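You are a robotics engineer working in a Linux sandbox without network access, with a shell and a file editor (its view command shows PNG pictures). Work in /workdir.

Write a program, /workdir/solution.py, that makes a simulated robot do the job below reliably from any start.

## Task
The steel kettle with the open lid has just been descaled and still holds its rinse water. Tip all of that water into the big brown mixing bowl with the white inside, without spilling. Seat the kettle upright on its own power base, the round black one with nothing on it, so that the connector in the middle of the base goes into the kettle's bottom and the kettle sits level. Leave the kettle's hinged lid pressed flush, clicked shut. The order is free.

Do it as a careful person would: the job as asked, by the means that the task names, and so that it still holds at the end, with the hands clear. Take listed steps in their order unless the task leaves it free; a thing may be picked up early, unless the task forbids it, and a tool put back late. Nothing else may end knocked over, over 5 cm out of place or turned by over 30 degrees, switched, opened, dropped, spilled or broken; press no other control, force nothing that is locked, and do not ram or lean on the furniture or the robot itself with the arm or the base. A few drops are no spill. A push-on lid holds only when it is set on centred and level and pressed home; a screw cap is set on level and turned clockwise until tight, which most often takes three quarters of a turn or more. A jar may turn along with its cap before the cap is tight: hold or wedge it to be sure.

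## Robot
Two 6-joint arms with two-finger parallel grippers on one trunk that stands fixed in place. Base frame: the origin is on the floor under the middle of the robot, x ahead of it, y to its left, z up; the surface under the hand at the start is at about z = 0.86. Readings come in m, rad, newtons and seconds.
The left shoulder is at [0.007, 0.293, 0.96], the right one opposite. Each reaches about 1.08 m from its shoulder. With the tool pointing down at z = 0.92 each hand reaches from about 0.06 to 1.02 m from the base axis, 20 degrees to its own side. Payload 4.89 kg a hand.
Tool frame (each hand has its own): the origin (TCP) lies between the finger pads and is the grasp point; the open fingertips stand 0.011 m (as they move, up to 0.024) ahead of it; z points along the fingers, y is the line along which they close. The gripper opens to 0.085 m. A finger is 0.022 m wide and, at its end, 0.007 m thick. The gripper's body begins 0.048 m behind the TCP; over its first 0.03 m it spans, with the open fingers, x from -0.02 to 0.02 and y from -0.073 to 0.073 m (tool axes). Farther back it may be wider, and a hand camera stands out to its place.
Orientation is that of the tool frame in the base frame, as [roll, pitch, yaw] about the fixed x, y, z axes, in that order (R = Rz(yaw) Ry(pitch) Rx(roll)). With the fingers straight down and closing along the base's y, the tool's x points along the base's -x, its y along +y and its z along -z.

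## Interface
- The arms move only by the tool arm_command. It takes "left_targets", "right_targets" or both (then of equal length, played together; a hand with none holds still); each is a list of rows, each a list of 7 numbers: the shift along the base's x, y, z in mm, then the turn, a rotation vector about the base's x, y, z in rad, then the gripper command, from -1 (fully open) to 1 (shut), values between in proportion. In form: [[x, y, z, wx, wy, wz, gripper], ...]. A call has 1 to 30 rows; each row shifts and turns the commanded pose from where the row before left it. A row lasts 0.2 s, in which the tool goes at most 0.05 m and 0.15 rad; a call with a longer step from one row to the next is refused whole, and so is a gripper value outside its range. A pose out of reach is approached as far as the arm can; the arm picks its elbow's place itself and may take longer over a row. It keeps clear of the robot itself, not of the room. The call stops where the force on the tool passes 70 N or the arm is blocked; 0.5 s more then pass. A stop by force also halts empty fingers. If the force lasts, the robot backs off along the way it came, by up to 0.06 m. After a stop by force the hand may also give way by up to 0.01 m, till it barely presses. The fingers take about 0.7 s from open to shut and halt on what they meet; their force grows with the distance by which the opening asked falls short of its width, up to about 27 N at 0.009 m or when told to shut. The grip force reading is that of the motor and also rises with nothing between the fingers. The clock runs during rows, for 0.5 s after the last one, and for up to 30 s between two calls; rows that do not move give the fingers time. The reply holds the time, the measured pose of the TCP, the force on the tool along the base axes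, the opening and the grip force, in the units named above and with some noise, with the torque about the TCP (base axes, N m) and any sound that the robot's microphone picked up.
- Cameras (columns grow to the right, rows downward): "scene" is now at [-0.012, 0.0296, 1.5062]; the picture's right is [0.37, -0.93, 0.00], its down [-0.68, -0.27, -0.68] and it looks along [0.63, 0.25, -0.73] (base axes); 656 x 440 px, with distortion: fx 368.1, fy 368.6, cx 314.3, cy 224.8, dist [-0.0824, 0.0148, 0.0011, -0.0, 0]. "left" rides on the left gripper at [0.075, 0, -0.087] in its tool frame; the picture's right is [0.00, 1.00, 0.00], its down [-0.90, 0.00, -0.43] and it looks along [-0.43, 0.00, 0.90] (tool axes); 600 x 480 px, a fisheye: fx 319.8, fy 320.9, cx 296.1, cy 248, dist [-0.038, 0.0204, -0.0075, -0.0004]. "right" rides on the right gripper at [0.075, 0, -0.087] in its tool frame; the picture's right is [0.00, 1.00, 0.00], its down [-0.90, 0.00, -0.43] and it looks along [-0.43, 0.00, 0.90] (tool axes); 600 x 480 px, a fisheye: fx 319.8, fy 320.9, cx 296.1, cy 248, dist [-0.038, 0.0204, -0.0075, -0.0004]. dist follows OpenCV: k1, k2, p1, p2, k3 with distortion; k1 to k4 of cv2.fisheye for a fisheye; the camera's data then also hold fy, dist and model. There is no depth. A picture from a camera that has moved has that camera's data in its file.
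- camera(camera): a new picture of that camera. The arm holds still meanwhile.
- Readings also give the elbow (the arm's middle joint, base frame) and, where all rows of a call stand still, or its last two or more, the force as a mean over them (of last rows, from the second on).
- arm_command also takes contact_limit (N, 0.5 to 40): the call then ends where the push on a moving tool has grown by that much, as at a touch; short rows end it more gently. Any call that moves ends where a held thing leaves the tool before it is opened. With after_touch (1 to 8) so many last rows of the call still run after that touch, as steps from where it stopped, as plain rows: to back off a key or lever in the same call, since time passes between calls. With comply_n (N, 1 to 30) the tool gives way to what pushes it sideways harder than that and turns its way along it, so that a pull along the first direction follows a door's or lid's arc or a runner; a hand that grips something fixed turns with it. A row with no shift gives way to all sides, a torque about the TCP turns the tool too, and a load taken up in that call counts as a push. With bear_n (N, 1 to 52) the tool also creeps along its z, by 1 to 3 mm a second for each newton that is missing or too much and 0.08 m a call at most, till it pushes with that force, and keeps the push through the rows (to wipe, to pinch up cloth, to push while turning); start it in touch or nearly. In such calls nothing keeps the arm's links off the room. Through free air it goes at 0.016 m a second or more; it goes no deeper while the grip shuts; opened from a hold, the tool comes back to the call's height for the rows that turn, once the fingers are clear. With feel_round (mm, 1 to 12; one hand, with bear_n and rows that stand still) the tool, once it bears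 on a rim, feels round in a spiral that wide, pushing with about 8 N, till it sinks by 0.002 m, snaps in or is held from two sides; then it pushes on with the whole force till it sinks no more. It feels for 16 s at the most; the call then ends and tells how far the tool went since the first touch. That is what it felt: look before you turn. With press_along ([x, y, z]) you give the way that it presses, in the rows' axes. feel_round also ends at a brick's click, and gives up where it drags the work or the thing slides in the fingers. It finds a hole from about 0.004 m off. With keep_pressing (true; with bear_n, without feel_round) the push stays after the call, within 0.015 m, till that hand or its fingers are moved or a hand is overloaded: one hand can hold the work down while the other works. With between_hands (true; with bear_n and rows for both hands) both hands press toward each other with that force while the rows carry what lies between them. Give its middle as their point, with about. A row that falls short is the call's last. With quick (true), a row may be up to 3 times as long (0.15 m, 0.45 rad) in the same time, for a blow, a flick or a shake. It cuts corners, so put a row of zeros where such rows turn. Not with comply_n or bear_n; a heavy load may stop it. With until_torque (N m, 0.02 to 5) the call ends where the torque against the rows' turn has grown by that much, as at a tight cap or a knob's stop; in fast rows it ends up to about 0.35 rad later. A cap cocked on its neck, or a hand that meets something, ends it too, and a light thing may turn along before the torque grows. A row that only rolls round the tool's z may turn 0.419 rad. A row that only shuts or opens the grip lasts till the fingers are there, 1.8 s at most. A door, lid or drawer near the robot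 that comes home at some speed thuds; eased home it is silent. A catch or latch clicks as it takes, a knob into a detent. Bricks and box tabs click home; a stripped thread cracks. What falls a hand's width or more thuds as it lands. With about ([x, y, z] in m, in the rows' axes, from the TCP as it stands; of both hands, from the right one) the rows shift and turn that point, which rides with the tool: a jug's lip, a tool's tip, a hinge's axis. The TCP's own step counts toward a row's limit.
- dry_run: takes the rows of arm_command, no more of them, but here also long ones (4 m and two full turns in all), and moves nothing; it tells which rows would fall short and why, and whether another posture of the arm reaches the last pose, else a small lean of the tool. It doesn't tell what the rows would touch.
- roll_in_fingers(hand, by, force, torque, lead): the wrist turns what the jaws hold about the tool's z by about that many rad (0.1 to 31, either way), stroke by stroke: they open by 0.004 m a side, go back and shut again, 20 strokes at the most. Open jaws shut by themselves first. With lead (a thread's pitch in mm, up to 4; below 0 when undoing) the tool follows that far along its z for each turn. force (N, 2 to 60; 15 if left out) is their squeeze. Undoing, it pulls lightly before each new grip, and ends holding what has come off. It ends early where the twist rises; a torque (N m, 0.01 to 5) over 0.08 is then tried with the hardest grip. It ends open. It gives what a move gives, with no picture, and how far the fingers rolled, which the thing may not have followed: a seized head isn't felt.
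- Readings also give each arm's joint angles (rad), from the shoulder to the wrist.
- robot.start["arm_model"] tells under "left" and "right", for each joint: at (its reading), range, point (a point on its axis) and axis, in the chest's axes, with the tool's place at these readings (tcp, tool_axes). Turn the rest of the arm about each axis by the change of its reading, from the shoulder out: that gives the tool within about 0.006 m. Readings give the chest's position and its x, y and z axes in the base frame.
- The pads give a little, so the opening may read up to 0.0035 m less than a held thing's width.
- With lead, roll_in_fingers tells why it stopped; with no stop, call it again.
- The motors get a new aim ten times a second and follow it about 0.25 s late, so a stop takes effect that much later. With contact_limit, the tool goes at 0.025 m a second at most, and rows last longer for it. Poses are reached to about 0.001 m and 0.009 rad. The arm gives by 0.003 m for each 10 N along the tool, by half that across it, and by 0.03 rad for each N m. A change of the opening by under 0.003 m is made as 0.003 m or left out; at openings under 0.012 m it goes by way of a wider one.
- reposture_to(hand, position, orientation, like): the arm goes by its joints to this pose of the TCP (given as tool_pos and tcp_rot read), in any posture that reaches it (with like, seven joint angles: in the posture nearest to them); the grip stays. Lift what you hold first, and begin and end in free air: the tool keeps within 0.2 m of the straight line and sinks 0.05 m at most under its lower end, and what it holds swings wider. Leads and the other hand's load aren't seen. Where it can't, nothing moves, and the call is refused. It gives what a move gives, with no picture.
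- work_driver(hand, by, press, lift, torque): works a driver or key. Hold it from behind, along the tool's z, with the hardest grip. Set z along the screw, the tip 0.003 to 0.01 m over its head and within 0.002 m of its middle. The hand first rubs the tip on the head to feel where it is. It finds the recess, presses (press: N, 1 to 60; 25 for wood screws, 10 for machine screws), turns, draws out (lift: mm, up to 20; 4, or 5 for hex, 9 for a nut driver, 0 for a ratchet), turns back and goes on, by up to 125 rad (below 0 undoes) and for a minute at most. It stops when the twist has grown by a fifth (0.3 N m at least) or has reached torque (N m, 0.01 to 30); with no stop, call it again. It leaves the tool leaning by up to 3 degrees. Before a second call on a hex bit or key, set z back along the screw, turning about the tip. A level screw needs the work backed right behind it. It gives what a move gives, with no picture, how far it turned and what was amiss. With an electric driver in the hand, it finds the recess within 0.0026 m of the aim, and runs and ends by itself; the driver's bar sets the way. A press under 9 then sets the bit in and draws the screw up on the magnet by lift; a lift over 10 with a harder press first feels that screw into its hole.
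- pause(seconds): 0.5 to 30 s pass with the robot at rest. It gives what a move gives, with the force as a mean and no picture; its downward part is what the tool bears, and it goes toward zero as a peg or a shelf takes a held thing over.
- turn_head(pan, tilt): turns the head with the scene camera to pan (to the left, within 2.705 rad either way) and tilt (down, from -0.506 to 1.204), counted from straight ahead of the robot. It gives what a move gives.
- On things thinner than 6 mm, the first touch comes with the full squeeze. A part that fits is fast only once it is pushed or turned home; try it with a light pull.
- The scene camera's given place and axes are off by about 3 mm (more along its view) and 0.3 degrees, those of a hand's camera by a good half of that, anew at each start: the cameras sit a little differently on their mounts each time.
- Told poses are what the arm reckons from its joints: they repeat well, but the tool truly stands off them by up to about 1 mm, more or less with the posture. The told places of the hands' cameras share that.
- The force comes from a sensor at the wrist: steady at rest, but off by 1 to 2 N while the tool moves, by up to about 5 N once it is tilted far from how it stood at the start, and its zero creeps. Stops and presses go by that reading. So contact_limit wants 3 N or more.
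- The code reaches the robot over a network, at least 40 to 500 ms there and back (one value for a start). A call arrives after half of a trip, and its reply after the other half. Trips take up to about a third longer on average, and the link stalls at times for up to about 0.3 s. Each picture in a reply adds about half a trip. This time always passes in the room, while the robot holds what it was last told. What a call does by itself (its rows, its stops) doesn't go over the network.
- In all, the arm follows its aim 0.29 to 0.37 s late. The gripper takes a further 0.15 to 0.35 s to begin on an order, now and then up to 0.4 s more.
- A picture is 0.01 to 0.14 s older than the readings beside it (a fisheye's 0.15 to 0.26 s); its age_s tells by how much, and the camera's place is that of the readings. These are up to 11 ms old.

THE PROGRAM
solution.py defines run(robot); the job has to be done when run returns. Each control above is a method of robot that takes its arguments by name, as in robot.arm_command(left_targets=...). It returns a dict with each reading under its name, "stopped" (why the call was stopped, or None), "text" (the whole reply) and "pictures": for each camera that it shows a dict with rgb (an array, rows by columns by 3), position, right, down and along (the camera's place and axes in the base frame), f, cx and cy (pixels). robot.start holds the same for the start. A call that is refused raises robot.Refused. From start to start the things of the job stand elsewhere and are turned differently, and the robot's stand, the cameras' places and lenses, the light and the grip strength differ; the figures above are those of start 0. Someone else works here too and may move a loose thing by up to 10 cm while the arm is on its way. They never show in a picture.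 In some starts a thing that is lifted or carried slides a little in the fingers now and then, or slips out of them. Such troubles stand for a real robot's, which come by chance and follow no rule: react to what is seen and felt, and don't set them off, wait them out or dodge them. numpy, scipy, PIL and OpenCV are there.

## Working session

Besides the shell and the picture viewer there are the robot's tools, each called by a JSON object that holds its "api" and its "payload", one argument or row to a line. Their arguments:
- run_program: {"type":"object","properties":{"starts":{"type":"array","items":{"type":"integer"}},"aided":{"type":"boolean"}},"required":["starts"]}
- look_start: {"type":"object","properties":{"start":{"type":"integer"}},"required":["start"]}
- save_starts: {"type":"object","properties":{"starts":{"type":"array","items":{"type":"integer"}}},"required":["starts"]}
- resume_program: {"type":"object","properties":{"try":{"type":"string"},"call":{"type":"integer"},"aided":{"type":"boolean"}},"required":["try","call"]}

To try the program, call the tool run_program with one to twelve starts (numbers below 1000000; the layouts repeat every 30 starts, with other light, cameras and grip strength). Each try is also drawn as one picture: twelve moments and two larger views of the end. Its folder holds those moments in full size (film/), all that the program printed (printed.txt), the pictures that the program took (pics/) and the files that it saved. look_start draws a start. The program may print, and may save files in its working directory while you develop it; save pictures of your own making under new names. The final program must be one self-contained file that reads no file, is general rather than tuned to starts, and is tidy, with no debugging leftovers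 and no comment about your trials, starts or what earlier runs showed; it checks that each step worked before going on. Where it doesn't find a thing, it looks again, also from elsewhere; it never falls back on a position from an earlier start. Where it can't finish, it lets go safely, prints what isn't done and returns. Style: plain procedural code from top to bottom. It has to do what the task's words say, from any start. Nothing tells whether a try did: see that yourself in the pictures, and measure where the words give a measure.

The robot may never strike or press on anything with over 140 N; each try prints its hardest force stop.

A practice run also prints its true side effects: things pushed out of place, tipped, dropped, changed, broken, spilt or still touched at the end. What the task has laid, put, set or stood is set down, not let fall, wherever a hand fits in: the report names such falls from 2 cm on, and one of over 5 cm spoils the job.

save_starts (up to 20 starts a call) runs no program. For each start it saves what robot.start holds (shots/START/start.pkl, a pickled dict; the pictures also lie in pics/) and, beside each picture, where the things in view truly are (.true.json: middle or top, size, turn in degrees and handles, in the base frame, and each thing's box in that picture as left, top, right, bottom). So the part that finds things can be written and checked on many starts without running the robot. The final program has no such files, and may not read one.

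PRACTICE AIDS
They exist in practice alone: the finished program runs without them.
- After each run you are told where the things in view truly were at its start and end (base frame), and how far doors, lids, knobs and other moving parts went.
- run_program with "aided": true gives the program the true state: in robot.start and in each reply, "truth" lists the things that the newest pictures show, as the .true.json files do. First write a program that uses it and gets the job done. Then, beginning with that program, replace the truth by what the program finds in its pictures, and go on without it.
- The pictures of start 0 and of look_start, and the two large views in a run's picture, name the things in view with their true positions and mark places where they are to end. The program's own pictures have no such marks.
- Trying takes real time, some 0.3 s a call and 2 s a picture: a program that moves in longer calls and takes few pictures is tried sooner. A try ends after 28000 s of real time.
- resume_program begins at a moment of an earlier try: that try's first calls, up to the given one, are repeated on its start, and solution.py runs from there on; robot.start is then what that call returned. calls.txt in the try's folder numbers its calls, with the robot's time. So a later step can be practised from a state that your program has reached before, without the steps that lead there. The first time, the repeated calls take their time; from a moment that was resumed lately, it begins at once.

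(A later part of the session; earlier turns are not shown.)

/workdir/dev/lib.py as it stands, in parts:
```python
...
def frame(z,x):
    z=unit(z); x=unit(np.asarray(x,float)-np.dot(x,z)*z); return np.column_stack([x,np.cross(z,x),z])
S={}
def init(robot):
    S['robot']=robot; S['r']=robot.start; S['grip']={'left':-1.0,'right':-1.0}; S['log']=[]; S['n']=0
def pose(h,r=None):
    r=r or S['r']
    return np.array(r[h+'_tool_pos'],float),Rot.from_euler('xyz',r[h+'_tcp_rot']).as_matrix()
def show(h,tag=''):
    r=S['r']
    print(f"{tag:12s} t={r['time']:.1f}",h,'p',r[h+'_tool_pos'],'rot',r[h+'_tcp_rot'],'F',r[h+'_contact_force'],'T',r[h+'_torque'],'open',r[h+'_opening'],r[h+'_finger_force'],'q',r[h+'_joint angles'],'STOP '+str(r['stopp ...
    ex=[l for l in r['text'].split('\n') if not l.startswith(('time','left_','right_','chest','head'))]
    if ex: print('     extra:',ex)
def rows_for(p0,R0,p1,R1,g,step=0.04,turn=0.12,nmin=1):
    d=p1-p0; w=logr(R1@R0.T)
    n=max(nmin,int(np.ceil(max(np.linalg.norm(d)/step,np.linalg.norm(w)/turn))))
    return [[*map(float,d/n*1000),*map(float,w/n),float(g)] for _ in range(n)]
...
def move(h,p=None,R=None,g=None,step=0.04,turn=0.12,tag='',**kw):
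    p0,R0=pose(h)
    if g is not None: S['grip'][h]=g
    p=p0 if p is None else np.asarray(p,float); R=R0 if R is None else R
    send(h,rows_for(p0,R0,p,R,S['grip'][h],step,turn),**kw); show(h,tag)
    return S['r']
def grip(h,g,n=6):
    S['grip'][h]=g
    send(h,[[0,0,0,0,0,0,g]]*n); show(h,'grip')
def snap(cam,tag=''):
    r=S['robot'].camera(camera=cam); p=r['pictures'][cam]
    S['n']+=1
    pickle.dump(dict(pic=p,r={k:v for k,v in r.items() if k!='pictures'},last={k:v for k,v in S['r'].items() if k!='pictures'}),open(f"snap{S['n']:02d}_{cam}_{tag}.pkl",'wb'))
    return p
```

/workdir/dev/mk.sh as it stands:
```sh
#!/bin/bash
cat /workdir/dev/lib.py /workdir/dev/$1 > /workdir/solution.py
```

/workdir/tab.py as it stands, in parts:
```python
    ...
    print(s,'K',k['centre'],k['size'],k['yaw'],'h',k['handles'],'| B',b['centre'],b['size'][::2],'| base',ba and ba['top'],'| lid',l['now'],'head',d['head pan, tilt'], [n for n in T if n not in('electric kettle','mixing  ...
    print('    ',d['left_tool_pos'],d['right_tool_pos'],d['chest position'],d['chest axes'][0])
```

View /workdir/runs/002_start0/film.png

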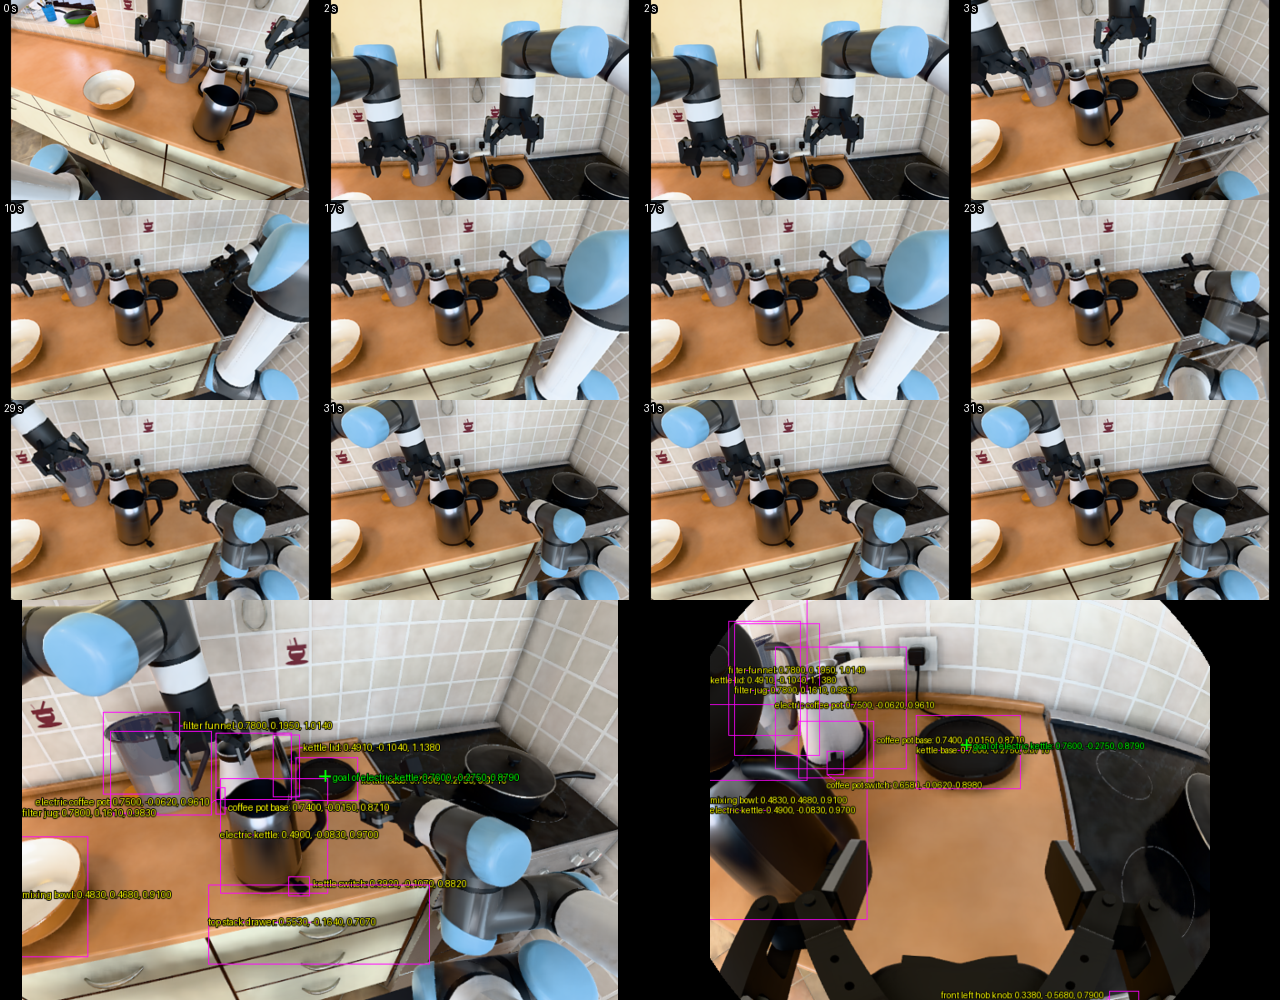

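```bash
cd /workdir && cat > dev/mont.py <<'E'
import sys
from PIL import Image, ImageDraw
import numpy as np
out=sys.argv[1]; cols=int(sys.argv[2]); gam=float(sys.argv[3]); fs=sys.argv[4:]
ims=[Image.open(f).convert('RGB') for f in fs]
w=max(i.width for i in ims); h=max(i.height for i in ims)
W=Image.new('RGB',(w*cols,h*((len(ims)+cols-1)//cols)))
for k,(i,f) in enumerate(zip(ims,fs)):
    i=Image.fromarray((255*(np.asarray(i)/255)**gam).astype('uint8'))
    ImageDraw.Draw(i).text((5,5),'/'.join(f.split('/')[-3::2]),fill=(255,0,255))
    W.paste(i,((k%cols)*w,(k//cols)*h))
W.save(out)
E
cd runs/002_start0/pics; python3 /workdir/dev/mont.py /tmp/m.png 3 0.6 009_right.png 011_right.png 015_right.png 017_right.png 028_left.png 030_left.png
```

```text
(no output)
```

View /tmp/m.png

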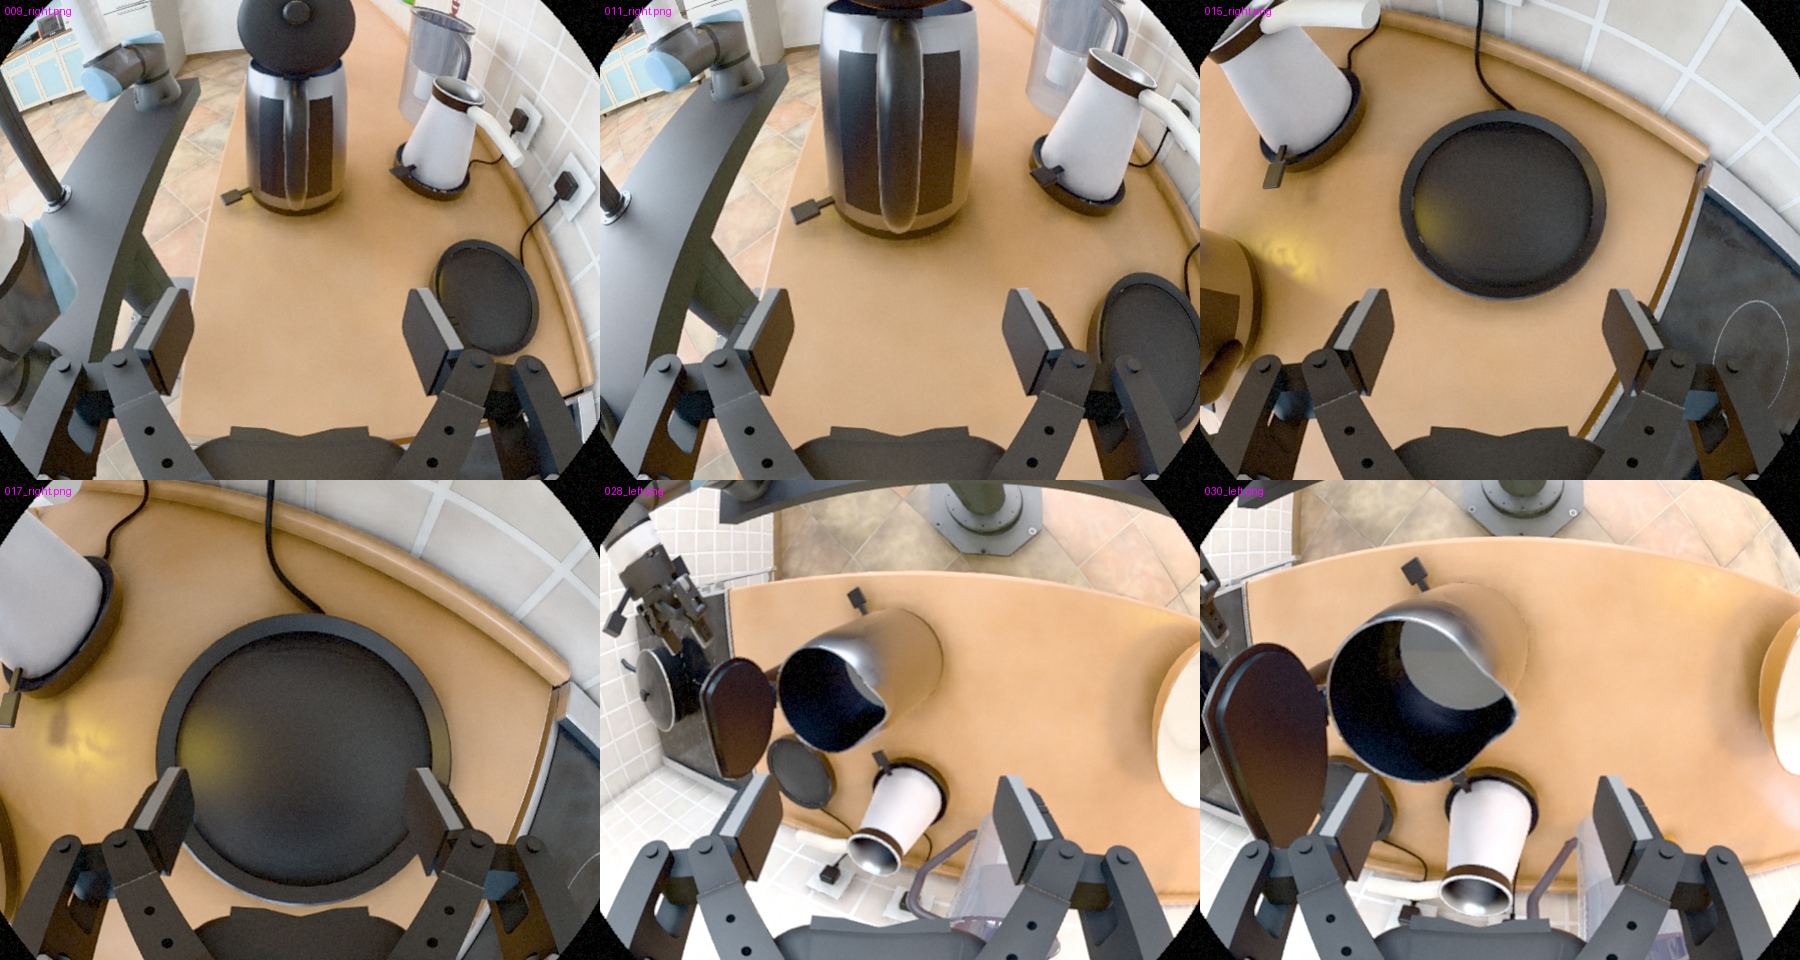

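```bash
cd /workdir/dev && cat > cam.py <<'E'
import numpy as np, cv2, pickle, json
from PIL import Image
def project(c,P):
    P=np.asarray(P,float); d=P-np.asarray(c['position'])
    x=d@np.asarray(c['right']); y=d@np.asarray(c['down']); z=d@np.asarray(c['along']); k=c['dist']
    if c['model']=='fisheye':
        r=np.hypot(x,y)+1e-12; t=np.arctan2(r,z); t2=t*t
        s=t*(1+t2*(k[0]+t2*(k[1]+t2*(k[2]+t2*k[3]))))/r
        u,v=x*s,y*s
    else:
        x=x/z;y=y/z;r2=x*x+y*y; s=1+r2*(k[0]+r2*(k[1]+r2*k[4]))
        u=x*s+2*k[2]*x*y+k[3]*(r2+2*x*x); v=y*s+k[2]*(r2+2*y*y)+2*k[3]*x*y
    return np.stack([c['f']*u+c['cx'],c['fy']*v+c['cy']],-1)
def ray(c,uv):
    uv=np.asarray(uv,float).reshape(-1,1,2); K=np.array([[c['f'],0,c['cx']],[0,c['fy'],c['cy']],[0,0,1]]); D=np.asarray(c['dist'],float)
    n=(cv2.fisheye.undistortPoints(uv,K,D) if c['model']=='fisheye' else cv2.undistortPoints(uv,K,D)).reshape(-1,2)
    d=n[:,:1]*np.asarray(c['right'])+n[:,1:]*np.asarray(c['down'])+np.asarray(c['along'])
    return d/np.linalg.norm(d,axis=1,keepdims=True)
def load(f):
    if f.endswith('.pkl'): return pickle.load(open(f,'rb'))['pic']
    c=json.load(open(f[:-4]+'.json')); c['rgb']=np.asarray(Image.open(f).convert('RGB')); return c
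def rect(c,o,a,b,ra,rb,res=0.0005,gam=0.6,grid=0.02):
    A=np.arange(ra[0],ra[1],res); B=np.arange(rb[1],rb[0],-res)
    P=np.asarray(o)+A[None,:,None]*np.asarray(a)+B[:,None,None]*np.asarray(b)
    uv=project(c,P).astype('float32')
    im=cv2.remap(np.ascontiguousarray(c['rgb']),uv[...,0],uv[...,1],cv2.INTER_CUBIC)
    im=(255*(im/255)**gam).astype('uint8')
    if grid:
        ov=im.copy()
        for g in np.arange(np.ceil(ra[0]/grid),ra[1]/grid):
            x=int(round((g*grid-ra[0])/res)); cv2.line(ov,(x,0),(x,im.shape[0]),(0,255,0),1); cv2.putText(im,f'{g*grid*1000:.0f}',(x+1,10),0,0.35,(255,0,0),1)
        for g in np.arange(np.ceil(rb[0]/grid),rb[1]/grid):
            y=int(round((rb[1]-g*grid)/res)); cv2.line(ov,(0,y),(im.shape[1],y),(0,255,0),1); cv2.putText(im,f'{g*grid*1000:.0f}',(1,y-2),0,0.35,(255,0,0),1)
        im=cv2.addWeighted(im,0.75,ov,0.25,0)
    return im
def save(f,ims):
    h=max(i.shape[0] for i in ims)
    Image.fromarray(np.hstack([np.pad(i,((0,h-i.shape[0]),(0,4),(0,0))) for i in ims])).save(f)
E
python3 - <<'E'
from cam import *
R='/workdir/runs/002_start0/'
o=[0.49,-0.05,0.86]
a=rect(load(R+'snap02_scene_k.pkl'),o,[0,-1,0],[0,0,1],(-0.12,0.18),(-0.05,0.38),0.0006)
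b=rect(load(R+'snap07_right_base2.pkl'),[0.76,-0.275,0.882],[0,-1,0],[1,0,0],(-0.12,0.12),(-0.12,0.16),0.0005)
c=rect(load(R+'snap11_left_top2.pkl'),[0.49,-0.05,1.08],[0,-1,0],[1,0,0],(-0.12,0.12),(-0.12,0.12),0.0005)
save('/tmp/m.png',[a,b,c])
E
```

```text
(no output)
```

View /tmp/m.png

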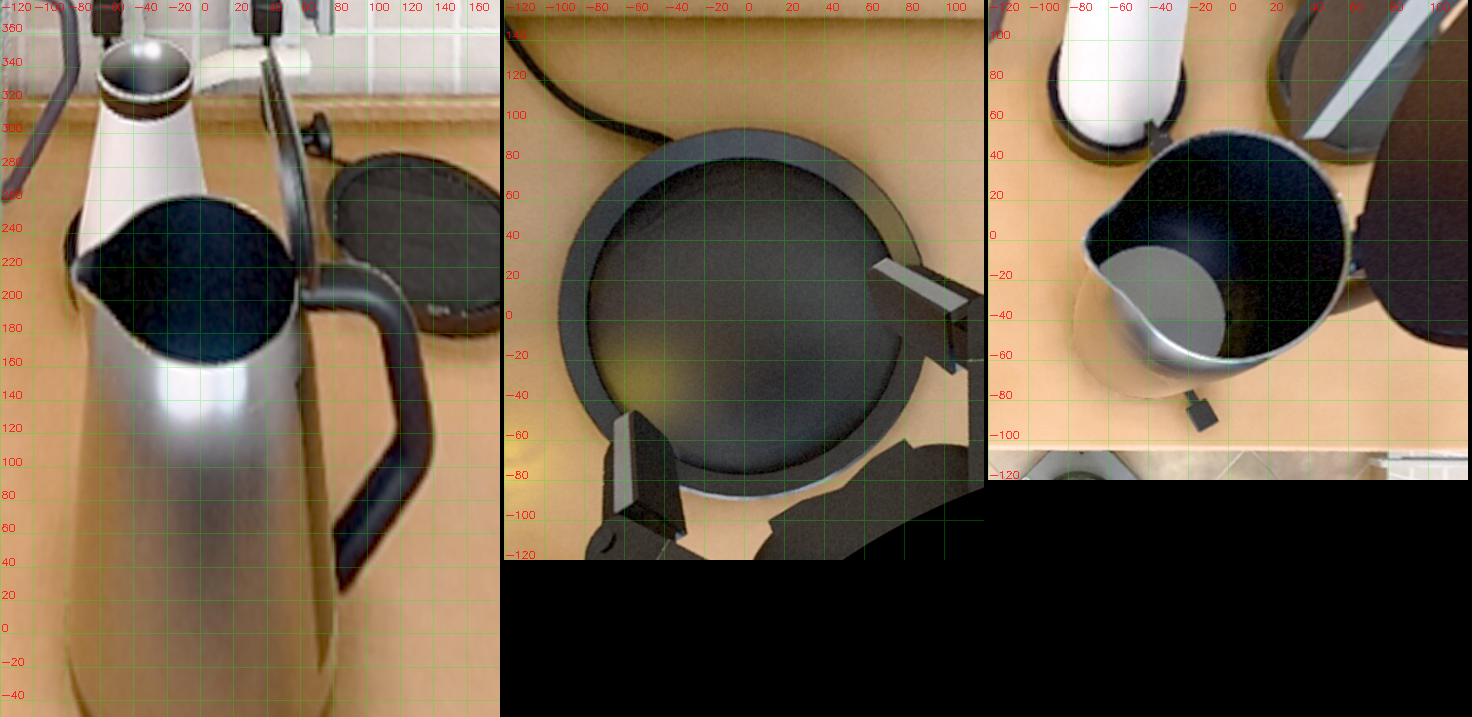

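```bash
cd /workdir/dev && cat >> lib.py <<'E'
def truth(names=('electric kettle','kettle lid'),cam='scene',tag=''):
    r=S['robot'].camera(camera=cam)
    for t in r.get('truth',[]):
        if t['name'] in names: print('     TRUE',tag,{k:v for k,v in t.items() if k in('name','centre','yaw','tilt','handles','pivot','now','foot_top_z') or k not in ('size','box','moves','axis','shut_open')})
    return r
def rest(h,s=0.6,tag='rest'):
    S['r']=S['robot'].pause(seconds=s); show(h,tag); return S['r']
E
sed -i "s/'chest','head'))\]/'chest','head')) and 'joints allow' not in l]/" lib.py
cat > e2.py <<'E'
def run(robot):
    init(robot)
    S['r']=robot.turn_head(pan=-0.15,tilt=0.75)
    h='right'
    move(h,[0.42,-0.36,1.25],tag='side')
    a=np.radians(15)
    z=np.array([0,np.cos(a),-np.sin(a)])
    R=frame(z,[0,0,1])
    H=np.array([0.49,-0.174,1.015])
    move(h,H-0.08*z+[0,0,0.06],R,tag='A')
    move(h,H-0.05*z,R,tag='A')
    move(h,H+0.003*z,R,step=0.015,tag='A'); rest(h); snap(h,'in')
    grip(h,1.0); rest(h); snap(h,'shut'); truth()
    for k in range(4):
        p,_=pose(h); move(h,p+[0,0,0.012],step=0.004,tag='lift'); rest(h); truth()
    snap(h,'up'); rest(h,5); truth()
    p,_=pose(h); move(h,p-[0,0,0.04],step=0.004,tag='down'); rest(h); truth()
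E
./mk.sh e2.py
```

```text
(no output)
```

{"api": "run_program", "payload": {
  "starts": [0],
  "aided": true
}}

```text
start 0: the program ran to its end; ended at 40 s after 29 calls; force stops 0; side effects: kettle is still touched; picture: runs/003_start0/film.png
truly, at the start (base frame, m): electric kettle middle [0.49, -0.083, 0.97], turned -90.0 degrees; mixing bowl middle [0.483, 0.468, 0.91], turned -66.0 degrees; kettle base top [0.76, -0.275, 0.877], turned -90.0 degrees; kettle lid middle [0.491, -0.104, 1.138], turned to 81.8 degrees (shut 0.0, open 82.0); kettle switch middle [0.392, -0.107, 0.882], turned to 0.0 degrees (shut 0.0, open 14.0)
truly, at the end (base frame, m): electric kettle middle [0.49, -0.085, 0.974], turned -90.0 degrees; mixing bowl middle [0.483, 0.468, 0.91], turned -66.0 degrees; kettle base top [0.76, -0.275, 0.877], turned -90.0 degrees; kettle lid middle [0.491, -0.101, 1.142], turned to 81.8 degrees (shut 0.0, open 82.0); kettle switch middle [0.392, -0.112, 0.887], turned to 0.0 degrees (shut 0.0, open 14.0); coffee pot switch middle [0.658, -0.062, 0.898], turned to -0.0 degrees (shut 0.0, open 14.0); electric coffee pot middle [0.75, -0.062, 0.961], turned -78.0 degrees; top stack drawer middle [0.553, -0.164, 0.707], slid to 0.0 (shut 0.0, open 0.351); kettle base middle [0.76, -0.275, 0.871], turned -102.0 degrees; coffee pot base middle [0.74, -0.015, 0.871], turned -78.0 degrees; kettle base cord middle [0.893, -0.174, 0.886]; kettle base plug middle [0.931, -0.15, 0.985], turned -90.0 degrees
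truly, parts that move: kettle lid turns from 0 (shut) to 82 (open) degrees: 81.8 at the start, 81.5 to 81.8 on the way, 81.8 at the end; kettle switch turns from 0 (shut) to 14 (open) degrees: 0 at the start, 0 to 0 on the way, 0 at the end; coffee pot switch turns from 0 (shut) to 14 (open) degrees: -0 at the start, -0 to -0 on the way, -0 at the end; top stack drawer slides from 0 (shut) to 351 (open) mm: 0 at the start, 0 to 0 on the way, 0 at the end; front left hob knob turns from 0 (shut) to 160 (open) degrees: 0 at the start, 0 to 0 on the way, 0 at the end
7.5] T [-0.47, 0.0, -0.02] open 0.0232 26.9 q [-0.279, 0.003, 0.0, 2.107, 1.333, 0.389, 0.757] 
rest         t=26.1 right p [0.4904, -0.1712, 1.0482] rot [-3.134, -1.297, 1.564] F [0.2, 3.3, -7.1] T [-0.48, -0.01, -0.04] open 0.0232 26.5 q [-0.279, 0.003, 0.0, 2.107, 1.332, 0.389, 0.756] 
     TRUE  {'name': 'electric kettle', 'centre': [0.49, -0.091, 0.988], 'yaw': -90.0, 'tilt': 10, 'foot_top_z': [0.859, 1.117], 'handles': [[0.49, -0.178, 1.034]]}
     TRUE  {'name': 'kettle lid', 'centre': [0.491, -0.082, 1.157], 'handles': [[0.491, -0.099, 1.18]], 'pivot': [0.49, -0.102, 1.1], 'now': 81.7}
lift         t=28.1 right p [0.4901, -0.171, 1.0607] rot [-3.134, -1.297, 1.564] F [0.1, 2.8, -7.9] T [-0.39, 0.01, -0.06] open 0.0236 26.3 q [-0.279, -0.014, 0.0, 2.087, 1.297, 0.389, 0.757] 
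rest         t=29.3 right p [0.4901, -0.171, 1.0608] rot [-3.134, -1.297, 1.564] F [-0.1, 2.4, -7.8] T [-0.35, -0.01, -0.09] open 0.0236 27.1 q [-0.279, -0.014, 0.0, 2.087, 1.295, 0.389, 0.757] 
     TRUE  {'name': 'electric kettle', 'centre': [0.49, -0.096, 0.994], 'yaw': -90.0, 'tilt': 15, 'foot_top_z': [0.859, 1.129], 'handles': [[0.49, -0.179, 1.047]]}
     TRUE  {'name': 'kettle lid', 'centre': [0.491, -0.074, 1.162], 'handles': [[0.49, -0.089, 1.186]], 'pivot': [0.49, -0.098, 1.107], 'now': 81.6}
rest         t=35.5 right p [0.4901, -0.171, 1.0609] rot [-3.133, -1.3, 1.562] F [0.1, 2.4, -7.1] T [-0.29, -0.01, -0.08] open 0.0236 26.6 q [-0.279, -0.012, 0.0, 2.086, 1.29, 0.387, 0.752] 
     TRUE  {'name': 'electric kettle', 'centre': [0.49, -0.096, 0.994], 'yaw': -90.0, 'tilt': 15, 'foot_top_z': [0.859, 1.13], 'handles': [[0.49, -0.179, 1.047]]}
     TRUE  {'name': 'kettle lid', 'centre': [0.491, -0.074, 1.162], 'handles': [[0.49, -0.089, 1.186]], 'pivot': [0.49, -0.098, 1.107], 'now': 81.5}
down         t=38.8 right p [0.4908, -0.1721, 1.0221] rot [-3.133, -1.309, 1.562] F [0.0, -0.1, -1.0] T [-0.18, 0.01, -0.03] open 0.0232 26.5 q [-0.283, 0.051, 0.0, 2.14, 1.384, 0.384, 0.73] 
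rest         t=40.1 right p [0.4907, -0.172, 1.022] rot [-3.135, -1.309, 1.564] F [0.1, 0.5, -1.1] T [-0.25, 0.0, -0.03] open 0.0232 26.8 q [-0.283, 0.049, 0.0, 2.142, 1.386, 0.384, 0.731] 
     TRUE  {'name': 'electric kettle', 'centre': [0.49, -0.085, 0.974], 'yaw': -90.0, 'tilt': 2, 'foot_top_z': [0.86, 1.088], 'handles': [[0.49, -0.177, 1.007]]}
     TRUE  {'name': 'kettle lid', 'centre': [0.491, -0.101, 1.142], 'handles': [[0.491, -0.121, 1.163]], 'pivot': [0.491, -0.111, 1.084], 'now': 81.8}
```

```bash
cd /workdir; cat $(ls -d runs/* | tail -1)/printed.txt
```

```text
side         t=3.5 right p [0.4203, -0.3598, 1.2503] rot [3.138, 0.0, 3.14] F [0.3, 0.1, 0.3] T [-0.04, 0.04, 0.0] open 0.0851 0.1 q [-0.213, -0.314, 0.0, 1.552, 1.237, 1.567, -0.211] 
A            t=7.8 right p [0.4903, -0.2513, 1.0956] rot [-3.14, -1.307, 1.576] F [-0.2, 1.5, 0.5] T [-0.28, -0.01, -0.07] open 0.0851 0.1 q [-0.461, -0.005, 0.0, 1.943, 0.906, 0.532, 0.478] 
A            t=9.0 right p [0.4888, -0.2219, 1.0281] rot [-3.142, -1.314, 1.569] F [-0.2, 2.2, 0.4] T [-0.28, -0.01, -0.06] open 0.0851 0.1 q [-0.4, 0.054, 0.0, 2.087, 1.166, 0.471, 0.543] 
A            t=10.7 right p [0.4905, -0.1717, 1.0142] rot [-3.133, -1.302, 1.564] F [-0.3, 2.0, 0.6] T [-0.32, -0.02, -0.09] open 0.0851 0.2 q [-0.281, 0.061, 0.0, 2.152, 1.419, 0.387, 0.742] 
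rest         t=11.9 right p [0.4904, -0.1717, 1.0142] rot [-3.135, -1.302, 1.564] F [-0.7, 2.5, 0.6] T [-0.33, -0.03, -0.15] open 0.0851 0.2 q [-0.281, 0.059, 0.0, 2.154, 1.422, 0.386, 0.744] 
grip         t=15.1 right p [0.4904, -0.1717, 1.0141] rot [-3.14, -1.304, 1.569] F [-0.3, 2.0, 0.6] T [-0.4, -0.02, -0.09] open 0.0232 27.0 q [-0.281, 0.059, 0.0, 2.154, 1.422, 0.386, 0.742] 
rest         t=16.3 right p [0.4904, -0.1718, 1.0141] rot [-3.14, -1.302, 1.569] F [-0.2, 1.8, 0.9] T [-0.47, -0.02, -0.09] open 0.0232 27.0 q [-0.281, 0.059, 0.0, 2.154, 1.422, 0.386, 0.742] 
     TRUE  {'name': 'electric kettle', 'centre': [0.49, -0.083, 0.97], 'yaw': -90.0, 'tilt': 0, 'foot_top_z': [0.86, 1.08], 'handles': [[0.49, -0.176, 1.0]]}
     TRUE  {'name': 'kettle lid', 'centre': [0.491, -0.105, 1.138], 'handles': [[0.49, -0.126, 1.158]], 'pivot': [0.49, -0.113, 1.079], 'now': 81.8}
lift         t=18.5 right p [0.4902, -0.1706, 1.0249] rot [-3.135, -1.297, 1.564] F [-0.4, 3.2, -7.1] T [-0.47, 0.0, -0.11] open 0.0232 27.2 q [-0.279, 0.038, 0.0, 2.142, 1.405, 0.389, 0.759] 
rest         t=19.8 right p [0.4902, -0.1707, 1.0249] rot [-3.133, -1.299, 1.562] F [-0.7, 3.0, -7.0] T [-0.38, 0.03, -0.08] open 0.0232 27.0 q [-0.279, 0.038, 0.0, 2.142, 1.401, 0.387, 0.756] 
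     TRUE  {'name': 'electric kettle', 'centre': [0.49, -0.084, 0.976], 'yaw': -90.0, 'tilt': 3, 'foot_top_z': [0.86, 1.092], 'handles': [[0.49, -0.176, 1.011]]}
     TRUE  {'name': 'kettle lid', 'centre': [0.491, -0.097, 1.144], 'handles': [[0.49, -0.117, 1.165]], 'pivot': [0.49, -0.109, 1.086], 'now': 81.8}
lift         t=21.7 right p [0.4905, -0.1708, 1.0367] rot [-3.134, -1.297, 1.564] F [-0.1, 3.4, -7.3] T [-0.44, 0.01, -0.07] open 0.0232 26.5 q [-0.279, 0.021, 0.0, 2.124, 1.368, 0.389, 0.757] 
rest         t=23.0 right p [0.4905, -0.1709, 1.0367] rot [-3.133, -1.297, 1.562] F [0.3, 3.4, -7.2] T [-0.43, 0.01, -0.03] open 0.0232 26.5 q [-0.279, 0.021, 0.0, 2.122, 1.367, 0.389, 0.757] 
     TRUE  {'name': 'electric kettle', 'centre': [0.49, -0.087, 0.982], 'yaw': -90.0, 'tilt': 7, 'foot_top_z': [0.859, 1.105], 'handles': [[0.49, -0.177, 1.023]]}
     TRUE  {'name': 'kettle lid', 'centre': [0.491, -0.09, 1.151], 'handles': [[0.491, -0.108, 1.173]], 'pivot': [0.49, -0.105, 1.094], 'now': 81.7}
lift         t=24.9 right p [0.4903, -0.1712, 1.0482] rot [-3.134, -1.297, 1.564] F [0.3, 3.3, -7.5] T [-0.47, 0.0, -0.02] open 0.0232 26.9 q [-0.279, 0.003, 0.0, 2.107, 1.333, 0.389, 0.757] 
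rest         t=26.1 right p [0.4904, -0.1712, 1.0482] rot [-3.134, -1.297, 1.564] F [0.2, 3.3, -7.1] T [-0.48, -0.01, -0.04] open 0.0232 26.5 q [-0.279, 0.003, 0.0, 2.107, 1.332, 0.389, 0.756] 
     TRUE  {'name': 'electric kettle', 'centre': [0.49, -0.091, 0.988], 'yaw': -90.0, 'tilt': 10, 'foot_top_z': [0.859, 1.117], 'handles': [[0.49, -0.178, 1.034]]}
     TRUE  {'name': 'kettle lid', 'centre': [0.491, -0.082, 1.157], 'handles': [[0.491, -0.099, 1.18]], 'pivot': [0.49, -0.102, 1.1], 'now': 81.7}
lift         t=28.1 right p [0.4901, -0.171, 1.0607] rot [-3.134, -1.297, 1.564] F [0.1, 2.8, -7.9] T [-0.39, 0.01, -0.06] open 0.0236 26.3 q [-0.279, -0.014, 0.0, 2.087, 1.297, 0.389, 0.757] 
rest         t=29.3 right p [0.4901, -0.171, 1.0608] rot [-3.134, -1.297, 1.564] F [-0.1, 2.4, -7.8] T [-0.35, -0.01, -0.09] open 0.0236 27.1 q [-0.279, -0.014, 0.0, 2.087, 1.295, 0.389, 0.757] 
     TRUE  {'name': 'electric kettle', 'centre': [0.49, -0.096, 0.994], 'yaw': -90.0, 'tilt': 15, 'foot_top_z': [0.859, 1.129], 'handles': [[0.49, -0.179, 1.047]]}
     TRUE  {'name': 'kettle lid', 'centre': [0.491, -0.074, 1.162], 'handles': [[0.49, -0.089, 1.186]], 'pivot': [0.49, -0.098, 1.107], 'now': 81.6}
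rest         t=35.5 right p [0.4901, -0.171, 1.0609] rot [-3.133, -1.3, 1.562] F [0.1, 2.4, -7.1] T [-0.29, -0.01, -0.08] open 0.0236 26.6 q [-0.279, -0.012, 0.0, 2.086, 1.29, 0.387, 0.752] 
     TRUE  {'name': 'electric kettle', 'centre': [0.49, -0.096, 0.994], 'yaw': -90.0, 'tilt': 15, 'foot_top_z': [0.859, 1.13], 'handles': [[0.49, -0.179, 1.047]]}
     TRUE  {'name': 'kettle lid', 'centre': [0.491, -0.074, 1.162], 'handles': [[0.49, -0.089, 1.186]], 'pivot': [0.49, -0.098, 1.107], 'now': 81.5}
down         t=38.8 right p [0.4908, -0.1721, 1.0221] rot [-3.133, -1.309, 1.562] F [0.0, -0.1, -1.0] T [-0.18, 0.01, -0.03] open 0.0232 26.5 q [-0.283, 0.051, 0.0, 2.14, 1.384, 0.384, 0.73] 
rest         t=40.1 right p [0.4907, -0.172, 1.022] rot [-3.135, -1.309, 1.564] F [0.1, 0.5, -1.1] T [-0.25, 0.0, -0.03] open 0.0232 26.8 q [-0.283, 0.049, 0.0, 2.142, 1.386, 0.384, 0.731] 
     TRUE  {'name': 'electric kettle', 'centre': [0.49, -0.085, 0.974], 'yaw': -90.0, 'tilt': 2, 'foot_top_z': [0.86, 1.088], 'handles': [[0.49, -0.177, 1.007]]}
     TRUE  {'name': 'kettle lid', 'centre': [0.491, -0.101, 1.142], 'handles': [[0.491, -0.121, 1.163]], 'pivot': [0.491, -0.111, 1.084], 'now': 81.8}
```

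```bash
cd /workdir/dev && python3 - <<'E'
import re
s=open('lib.py').read()
a=s.index('def show'); b=s.index('def rows_for')
s=s[:a]+'''def show(h,tag=''):
    r=S['r']
    if tag=='' and not r['stopped'] and 'out of reach' not in r['text']: return
    print(f"{tag:6s} t={r['time']:.1f}",h[0],'p',r[h+'_tool_pos'],'F',r[h+'_contact_force'],'T',r[h+'_torque'],'o',r[h+'_opening'],r[h+'_finger_force'],'STOP '+str(r['stopped']) if r['stopped'] else '')
    ex=[l for l in r['text'].split('\\n') if not l.startswith(('time','left_','right_','chest','head')) and 'joints allow' not in l]
    if ex: print('     extra:',ex)
'''+s[b:]
a=s.index('def truth'); b=s.index('def rest')
s=s[:a]+'''def truth(cam='scene',tag=''):
    r=S['robot'].camera(camera=cam); T={t['name']:t for t in r.get('truth',[])}
    k=T.get('electric kettle'); l=T.get('kettle lid')
    if k: print('     TRUE',tag,k['centre'],'yaw',k['yaw'],'tilt',k['tilt'],'foot',k['foot_top_z'][0],'hdl',k['handles'][0],'lid',l and l['now'],'pivot',l and l['pivot'])
    return T
def gval(w): return float(np.clip(1-2*w/0.085,-1,1))
'''+s[b:]
open('lib.py','w').write(s)
E
cat > e3.py <<'E'
def run(robot):
    init(robot)
    S['r']=robot.turn_head(pan=-0.15,tilt=0.75)
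    h='right'
    move(h,[0.42,-0.2,1.25])
    a=np.radians(45)
    z=np.array([np.cos(a),0,-np.sin(a)])
    R=frame(z,[0,0,1])
    H=np.array([0.49,-0.175,1.005])
    move(h,[0.43,-0.2,1.2],frame([0.01,0,-1],[0,1,0]))
    move(h,H-0.09*z+[0,-0.01,0.0],R,g=gval(0.045),tag='pre'); snap(h,'pre')
    move(h,H-0.05*z,R,tag='pre');snap(h,'pre2')
    move(h,H-0.005*z,R,step=0.015,tag='in',contact_limit=8); rest(h); snap(h,'in')
    grip(h,1.0); rest(h); snap(h,'shut'); truth()
    for k in range(5):
        p,_=pose(h); move(h,p+[0,0,0.012],step=0.004); rest(h); truth()
    snap(h,'up'); rest(h,5); truth()
    p,_=pose(h); move(h,p-[0,0,0.05],step=0.004); rest(h); truth()
E
./mk.sh e3.py
```

```text
(no output)
```

{"api": "run_program", "payload": {
  "starts": [0],
  "aided": true
}}

```text
start 0: the program ran to its end; ended at 46 s after 35 calls; force stops 0; side effects: none; picture: runs/004_start0/film.png
truly, at the start (base frame, m): electric kettle middle [0.49, -0.083, 0.97], turned -90.0 degrees; mixing bowl middle [0.483, 0.468, 0.91], turned -66.0 degrees; kettle base top [0.76, -0.275, 0.877], turned -90.0 degrees; kettle lid middle [0.491, -0.104, 1.138], turned to 81.8 degrees (shut 0.0, open 82.0); kettle switch middle [0.392, -0.107, 0.882], turned to 0.0 degrees (shut 0.0, open 14.0)
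truly, at the end (base frame, m): electric kettle middle [0.49, -0.083, 0.97], turned -90.0 degrees; mixing bowl middle [0.483, 0.468, 0.91], turned -66.0 degrees; kettle base top [0.76, -0.275, 0.877], turned -90.0 degrees; kettle lid middle [0.491, -0.104, 1.138], turned to 81.8 degrees (shut 0.0, open 82.0); kettle switch middle [0.392, -0.107, 0.882], turned to 0.0 degrees (shut 0.0, open 14.0); coffee pot switch middle [0.658, -0.062, 0.898], turned to -0.0 degrees (shut 0.0, open 14.0); electric coffee pot middle [0.75, -0.062, 0.961], turned -78.0 degrees; kettle base middle [0.76, -0.275, 0.871], turned -102.0 degrees; top stack drawer middle [0.553, -0.164, 0.707], slid to 0.0 (shut 0.0, open 0.351); coffee pot base middle [0.74, -0.015, 0.871], turned -78.0 degrees
truly, parts that move: kettle lid turns from 0 (shut) to 82 (open) degrees: 81.8 at the start, 81.8 to 81.8 on the way, 81.8 at the end; kettle switch turns from 0 (shut) to 14 (open) degrees: 0 at the start, 0 to 0 on the way, 0 at the end; coffee pot switch turns from 0 (shut) to 14 (open) degrees: -0 at the start, -0 to -0 on the way, -0 at the end; top stack drawer slides from 0 (shut) to 351 (open) mm: 0 at the start, 0 to 0 on the way, 0 at the end
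der); short by 0.009 m and 0.122 rad)']
pre    t=11.3 r p [0.4284, -0.1903, 1.0927] F [-0.6, 0.0, 1.9] T [-0.07, 0.08, 0.02] o 0.0452 0.2 
     extra: ['right hand out of reach, approached as far as the arm can: row 1 (row 1: joint 6 at its end (1 is at the shoulder); short by 0.019 m and 0.105 rad)']
in     t=12.6 r p [0.4302, -0.1901, 1.0905] F [-1.0, 0.0, 1.6] T [-0.06, 0.01, 0.03] o 0.0452 0.0 
     extra: ['right hand out of reach, approached as far as the arm can: row 1 (row 1: joint 6 at its end (1 is at the shoulder); short by 0.012 m and 0.052 rad)']
rest   t=13.9 r p [0.4302, -0.1901, 1.0904] F [-0.5, 0.0, 1.7] T [-0.06, 0.08, 0.03] o 0.0452 0.1 
grip   t=16.8 r p [0.4302, -0.19, 1.0904] F [-0.4, 0.6, 1.3] T [-0.13, 0.05, -0.02] o 0.0 21.4 
rest   t=18.1 r p [0.4302, -0.19, 1.0904] F [-0.2, 0.7, 1.4] T [-0.14, 0.08, -0.03] o 0.0 21.7 
     TRUE  [0.49, -0.083, 0.97] yaw -90.0 tilt 0 foot 0.86 hdl [0.49, -0.176, 1.0] lid 81.8 pivot [0.49, -0.113, 1.079]
rest   t=21.5 r p [0.4301, -0.1902, 1.1027] F [-0.9, -0.1, 0.9] T [-0.04, -0.05, 0.02] o 0.0 21.8 
     TRUE  [0.49, -0.083, 0.97] yaw -90.0 tilt 0 foot 0.86 hdl [0.49, -0.176, 1.0] lid 81.8 pivot [0.49, -0.113, 1.079]
rest   t=24.7 r p [0.4301, -0.1902, 1.1145] F [-0.9, 0.1, 1.0] T [-0.06, -0.03, 0.01] o 0.0 21.7 
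     TRUE  [0.49, -0.083, 0.97] yaw -90.0 tilt 0 foot 0.86 hdl [0.49, -0.176, 1.0] lid 81.8 pivot [0.49, -0.113, 1.079]
rest   t=27.9 r p [0.4304, -0.1903, 1.1266] F [-0.5, 0.6, 1.4] T [-0.14, 0.06, -0.05] o 0.0 21.7 
     TRUE  [0.49, -0.083, 0.97] yaw -90.0 tilt 0 foot 0.86 hdl [0.49, -0.176, 1.0] lid 81.8 pivot [0.49, -0.113, 1.079]
rest   t=31.1 r p [0.4304, -0.1902, 1.1383] F [-0.5, 0.1, 1.1] T [-0.07, 0.02, 0.0] o 0.0 21.2 
     TRUE  [0.49, -0.083, 0.97] yaw -90.0 tilt 0 foot 0.86 hdl [0.49, -0.176, 1.0] lid 81.8 pivot [0.49, -0.113, 1.079]
rest   t=34.3 r p [0.4304, -0.1901, 1.1508] F [-0.7, 0.6, 1.3] T [-0.12, 0.03, -0.03] o 0.0 21.7 
     TRUE  [0.49, -0.083, 0.97] yaw -90.0 tilt 0 foot 0.86 hdl [0.49, -0.176, 1.0] lid 81.8 pivot [0.49, -0.113, 1.079]
rest   t=40.5 r p [0.4304, -0.1901, 1.1508] F [-0.7, 0.0, 1.2] T [-0.06, 0.01, 0.01] o 0.0 22.0 
     TRUE  [0.49, -0.083, 0.97] yaw -90.0 tilt 0 foot 0.86 hdl [0.49, -0.176, 1.0] lid 81.8 pivot [0.49, -0.113, 1.079]
rest   t=45.5 r p [0.4305, -0.1909, 1.101] F [-1.0, -0.4, 2.2] T [-0.02, 0.07, 0.06] o 0.0 21.7 
     TRUE  [0.49, -0.083, 0.97] yaw -90.0 tilt 0 foot 0.86 hdl [0.49, -0.176, 1.0] lid 81.8 pivot [0.49, -0.113, 1.079]
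```

```bash
cd /workdir; D=$(ls -d runs/* | tail -1); head -c 1500 $D/printed.txt; python3 dev/mont.py /tmp/m.png 3 0.6 $(ls $D/pics/*right.png | tail -5) $(ls $D/pics/*scene.png | tail -2 | head -1)
```

```text
pre    t=10.0 r p [0.4275, -0.1892, 1.0936] F [-0.8, -0.2, 1.8] T [-0.05, 0.05, 0.05] o 0.0452 0.1 
     extra: ['right hand out of reach, approached as far as the arm can: row 13 (row 13: joint 6 at its end (1 is at the shoulder); short by 0.009 m and 0.122 rad)']
pre    t=11.3 r p [0.4284, -0.1903, 1.0927] F [-0.6, 0.0, 1.9] T [-0.07, 0.08, 0.02] o 0.0452 0.2 
     extra: ['right hand out of reach, approached as far as the arm can: row 1 (row 1: joint 6 at its end (1 is at the shoulder); short by 0.019 m and 0.105 rad)']
in     t=12.6 r p [0.4302, -0.1901, 1.0905] F [-1.0, 0.0, 1.6] T [-0.06, 0.01, 0.03] o 0.0452 0.0 
     extra: ['right hand out of reach, approached as far as the arm can: row 1 (row 1: joint 6 at its end (1 is at the shoulder); short by 0.012 m and 0.052 rad)']
rest   t=13.9 r p [0.4302, -0.1901, 1.0904] F [-0.5, 0.0, 1.7] T [-0.06, 0.08, 0.03] o 0.0452 0.1 
grip   t=16.8 r p [0.4302, -0.19, 1.0904] F [-0.4, 0.6, 1.3] T [-0.13, 0.05, -0.02] o 0.0 21.4 
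rest   t=18.1 r p [0.4302, -0.19, 1.0904] F [-0.2, 0.7, 1.4] T [-0.14, 0.08, -0.03] o 0.0 21.7 
     TRUE  [0.49, -0.083, 0.97] yaw -90.0 tilt 0 foot 0.86 hdl [0.49, -0.176, 1.0] lid 81.8 pivot [0.49, -0.113, 1.079]
rest   t=21.5 r p [0.4301, -0.1902, 1.1027] F [-0.9, -0.1, 0.9] T [-0.04, -0.05, 0.02] o 0.0 21.8 
     TRUE  [0.49, -0.083, 0.97] yaw -90.0 tilt 0 foot 0.86 hdl [0.49, -0.176, 1.0] lid 81.8 pivot [0.49, -0.113, 1.079]
rest   t=24.7 r p [0.4301, -0.1902, 1.1145] F [-0.9, 0.1, 1.0] T [-0.06, -0.03
```

View /tmp/m.png

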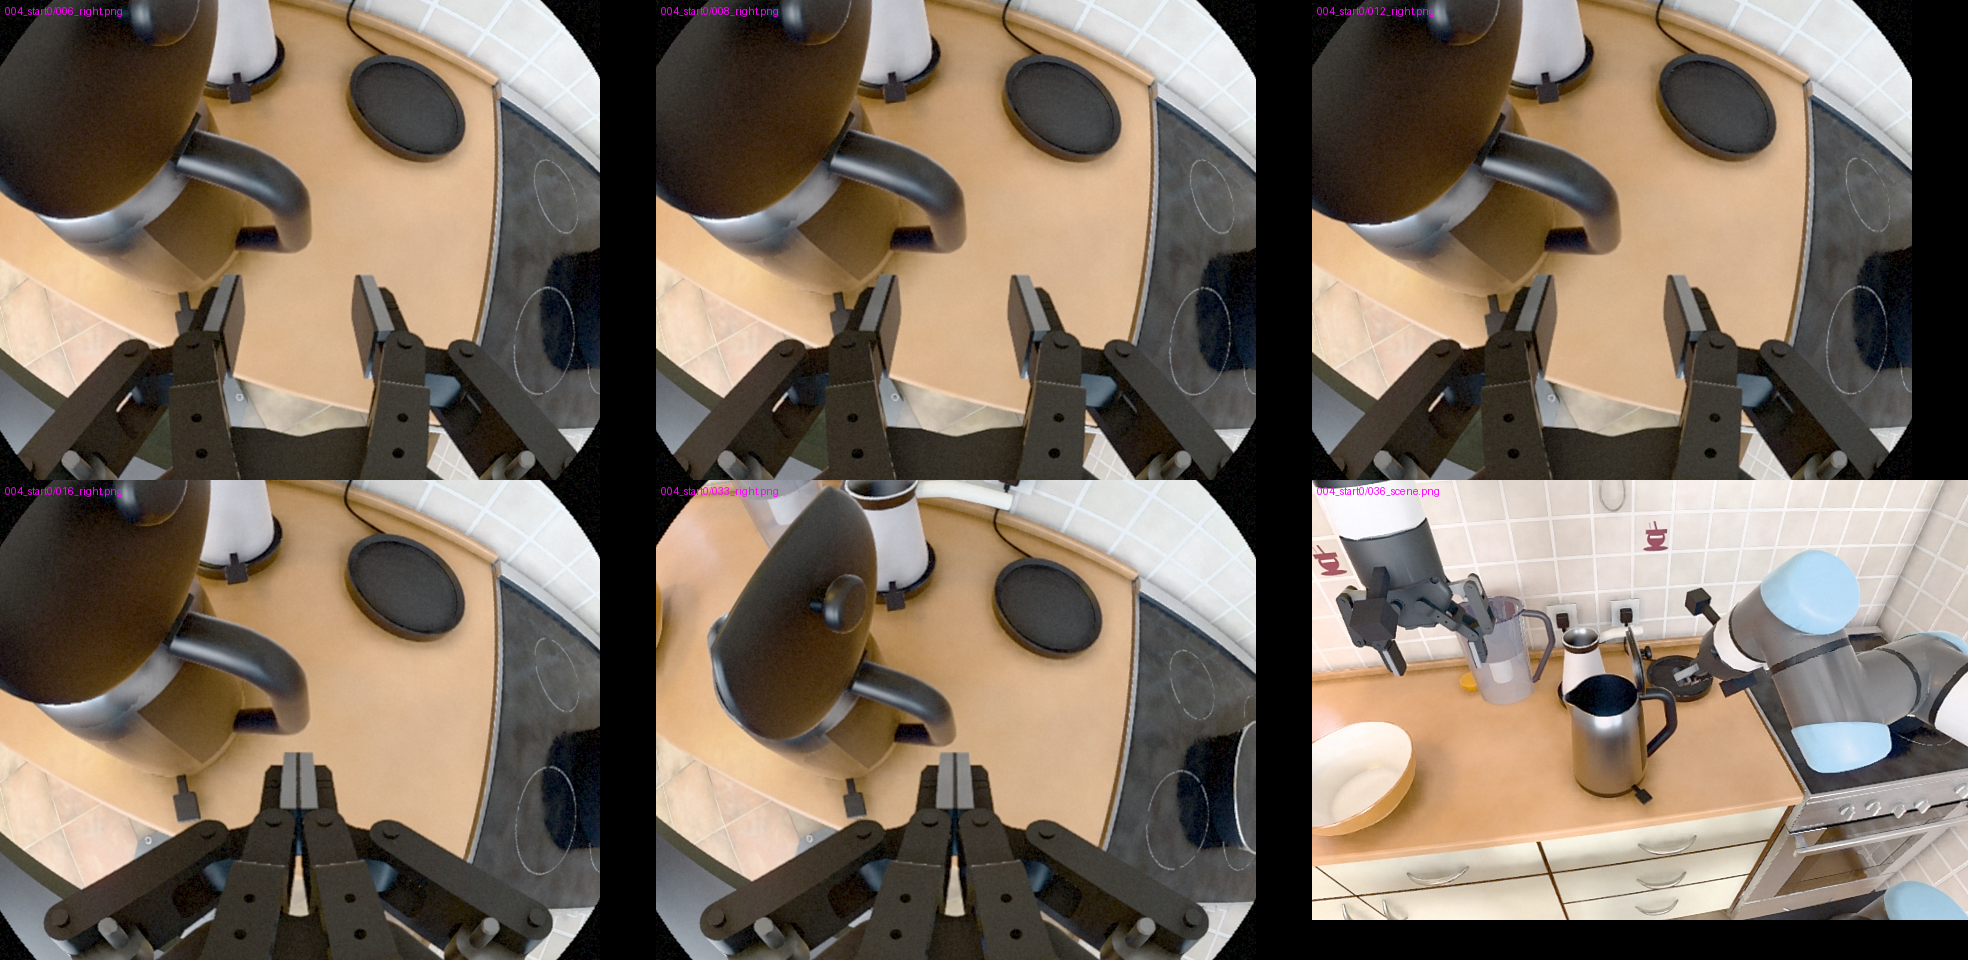

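```bash
cd /workdir/dev && cat > e3.py <<'E'
def run(robot):
    init(robot)
    S['r']=robot.turn_head(pan=-0.15,tilt=0.75)
    h='right'
    move(h,[0.40,-0.2,1.25])
    a=np.radians(45)
    z=np.array([np.cos(a),0,-np.sin(a)])
    R=frame(z,[-1,0,0])
    H=np.array([0.49,-0.175,1.005])
    move(h,H-0.09*z+[0,-0.01,0.0],R,g=gval(0.045),tag='pre'); snap(h,'pre')
    move(h,H-0.05*z,R);snap(h,'pre2')
    move(h,H-0.005*z,R,step=0.015,tag='in',contact_limit=8); rest(h); snap(h,'in')
    grip(h,1.0); rest(h); snap(h,'shut'); truth()
    for k in range(5):
        p,_=pose(h); move(h,p+[0,0,0.012],step=0.004); rest(h); truth()
    snap(h,'up'); rest(h,5); truth()
    p,_=pose(h); move(h,p-[0,0,0.05],step=0.004); rest(h); truth()
E
./mk.sh e3.py
```

```text
(no output)
```

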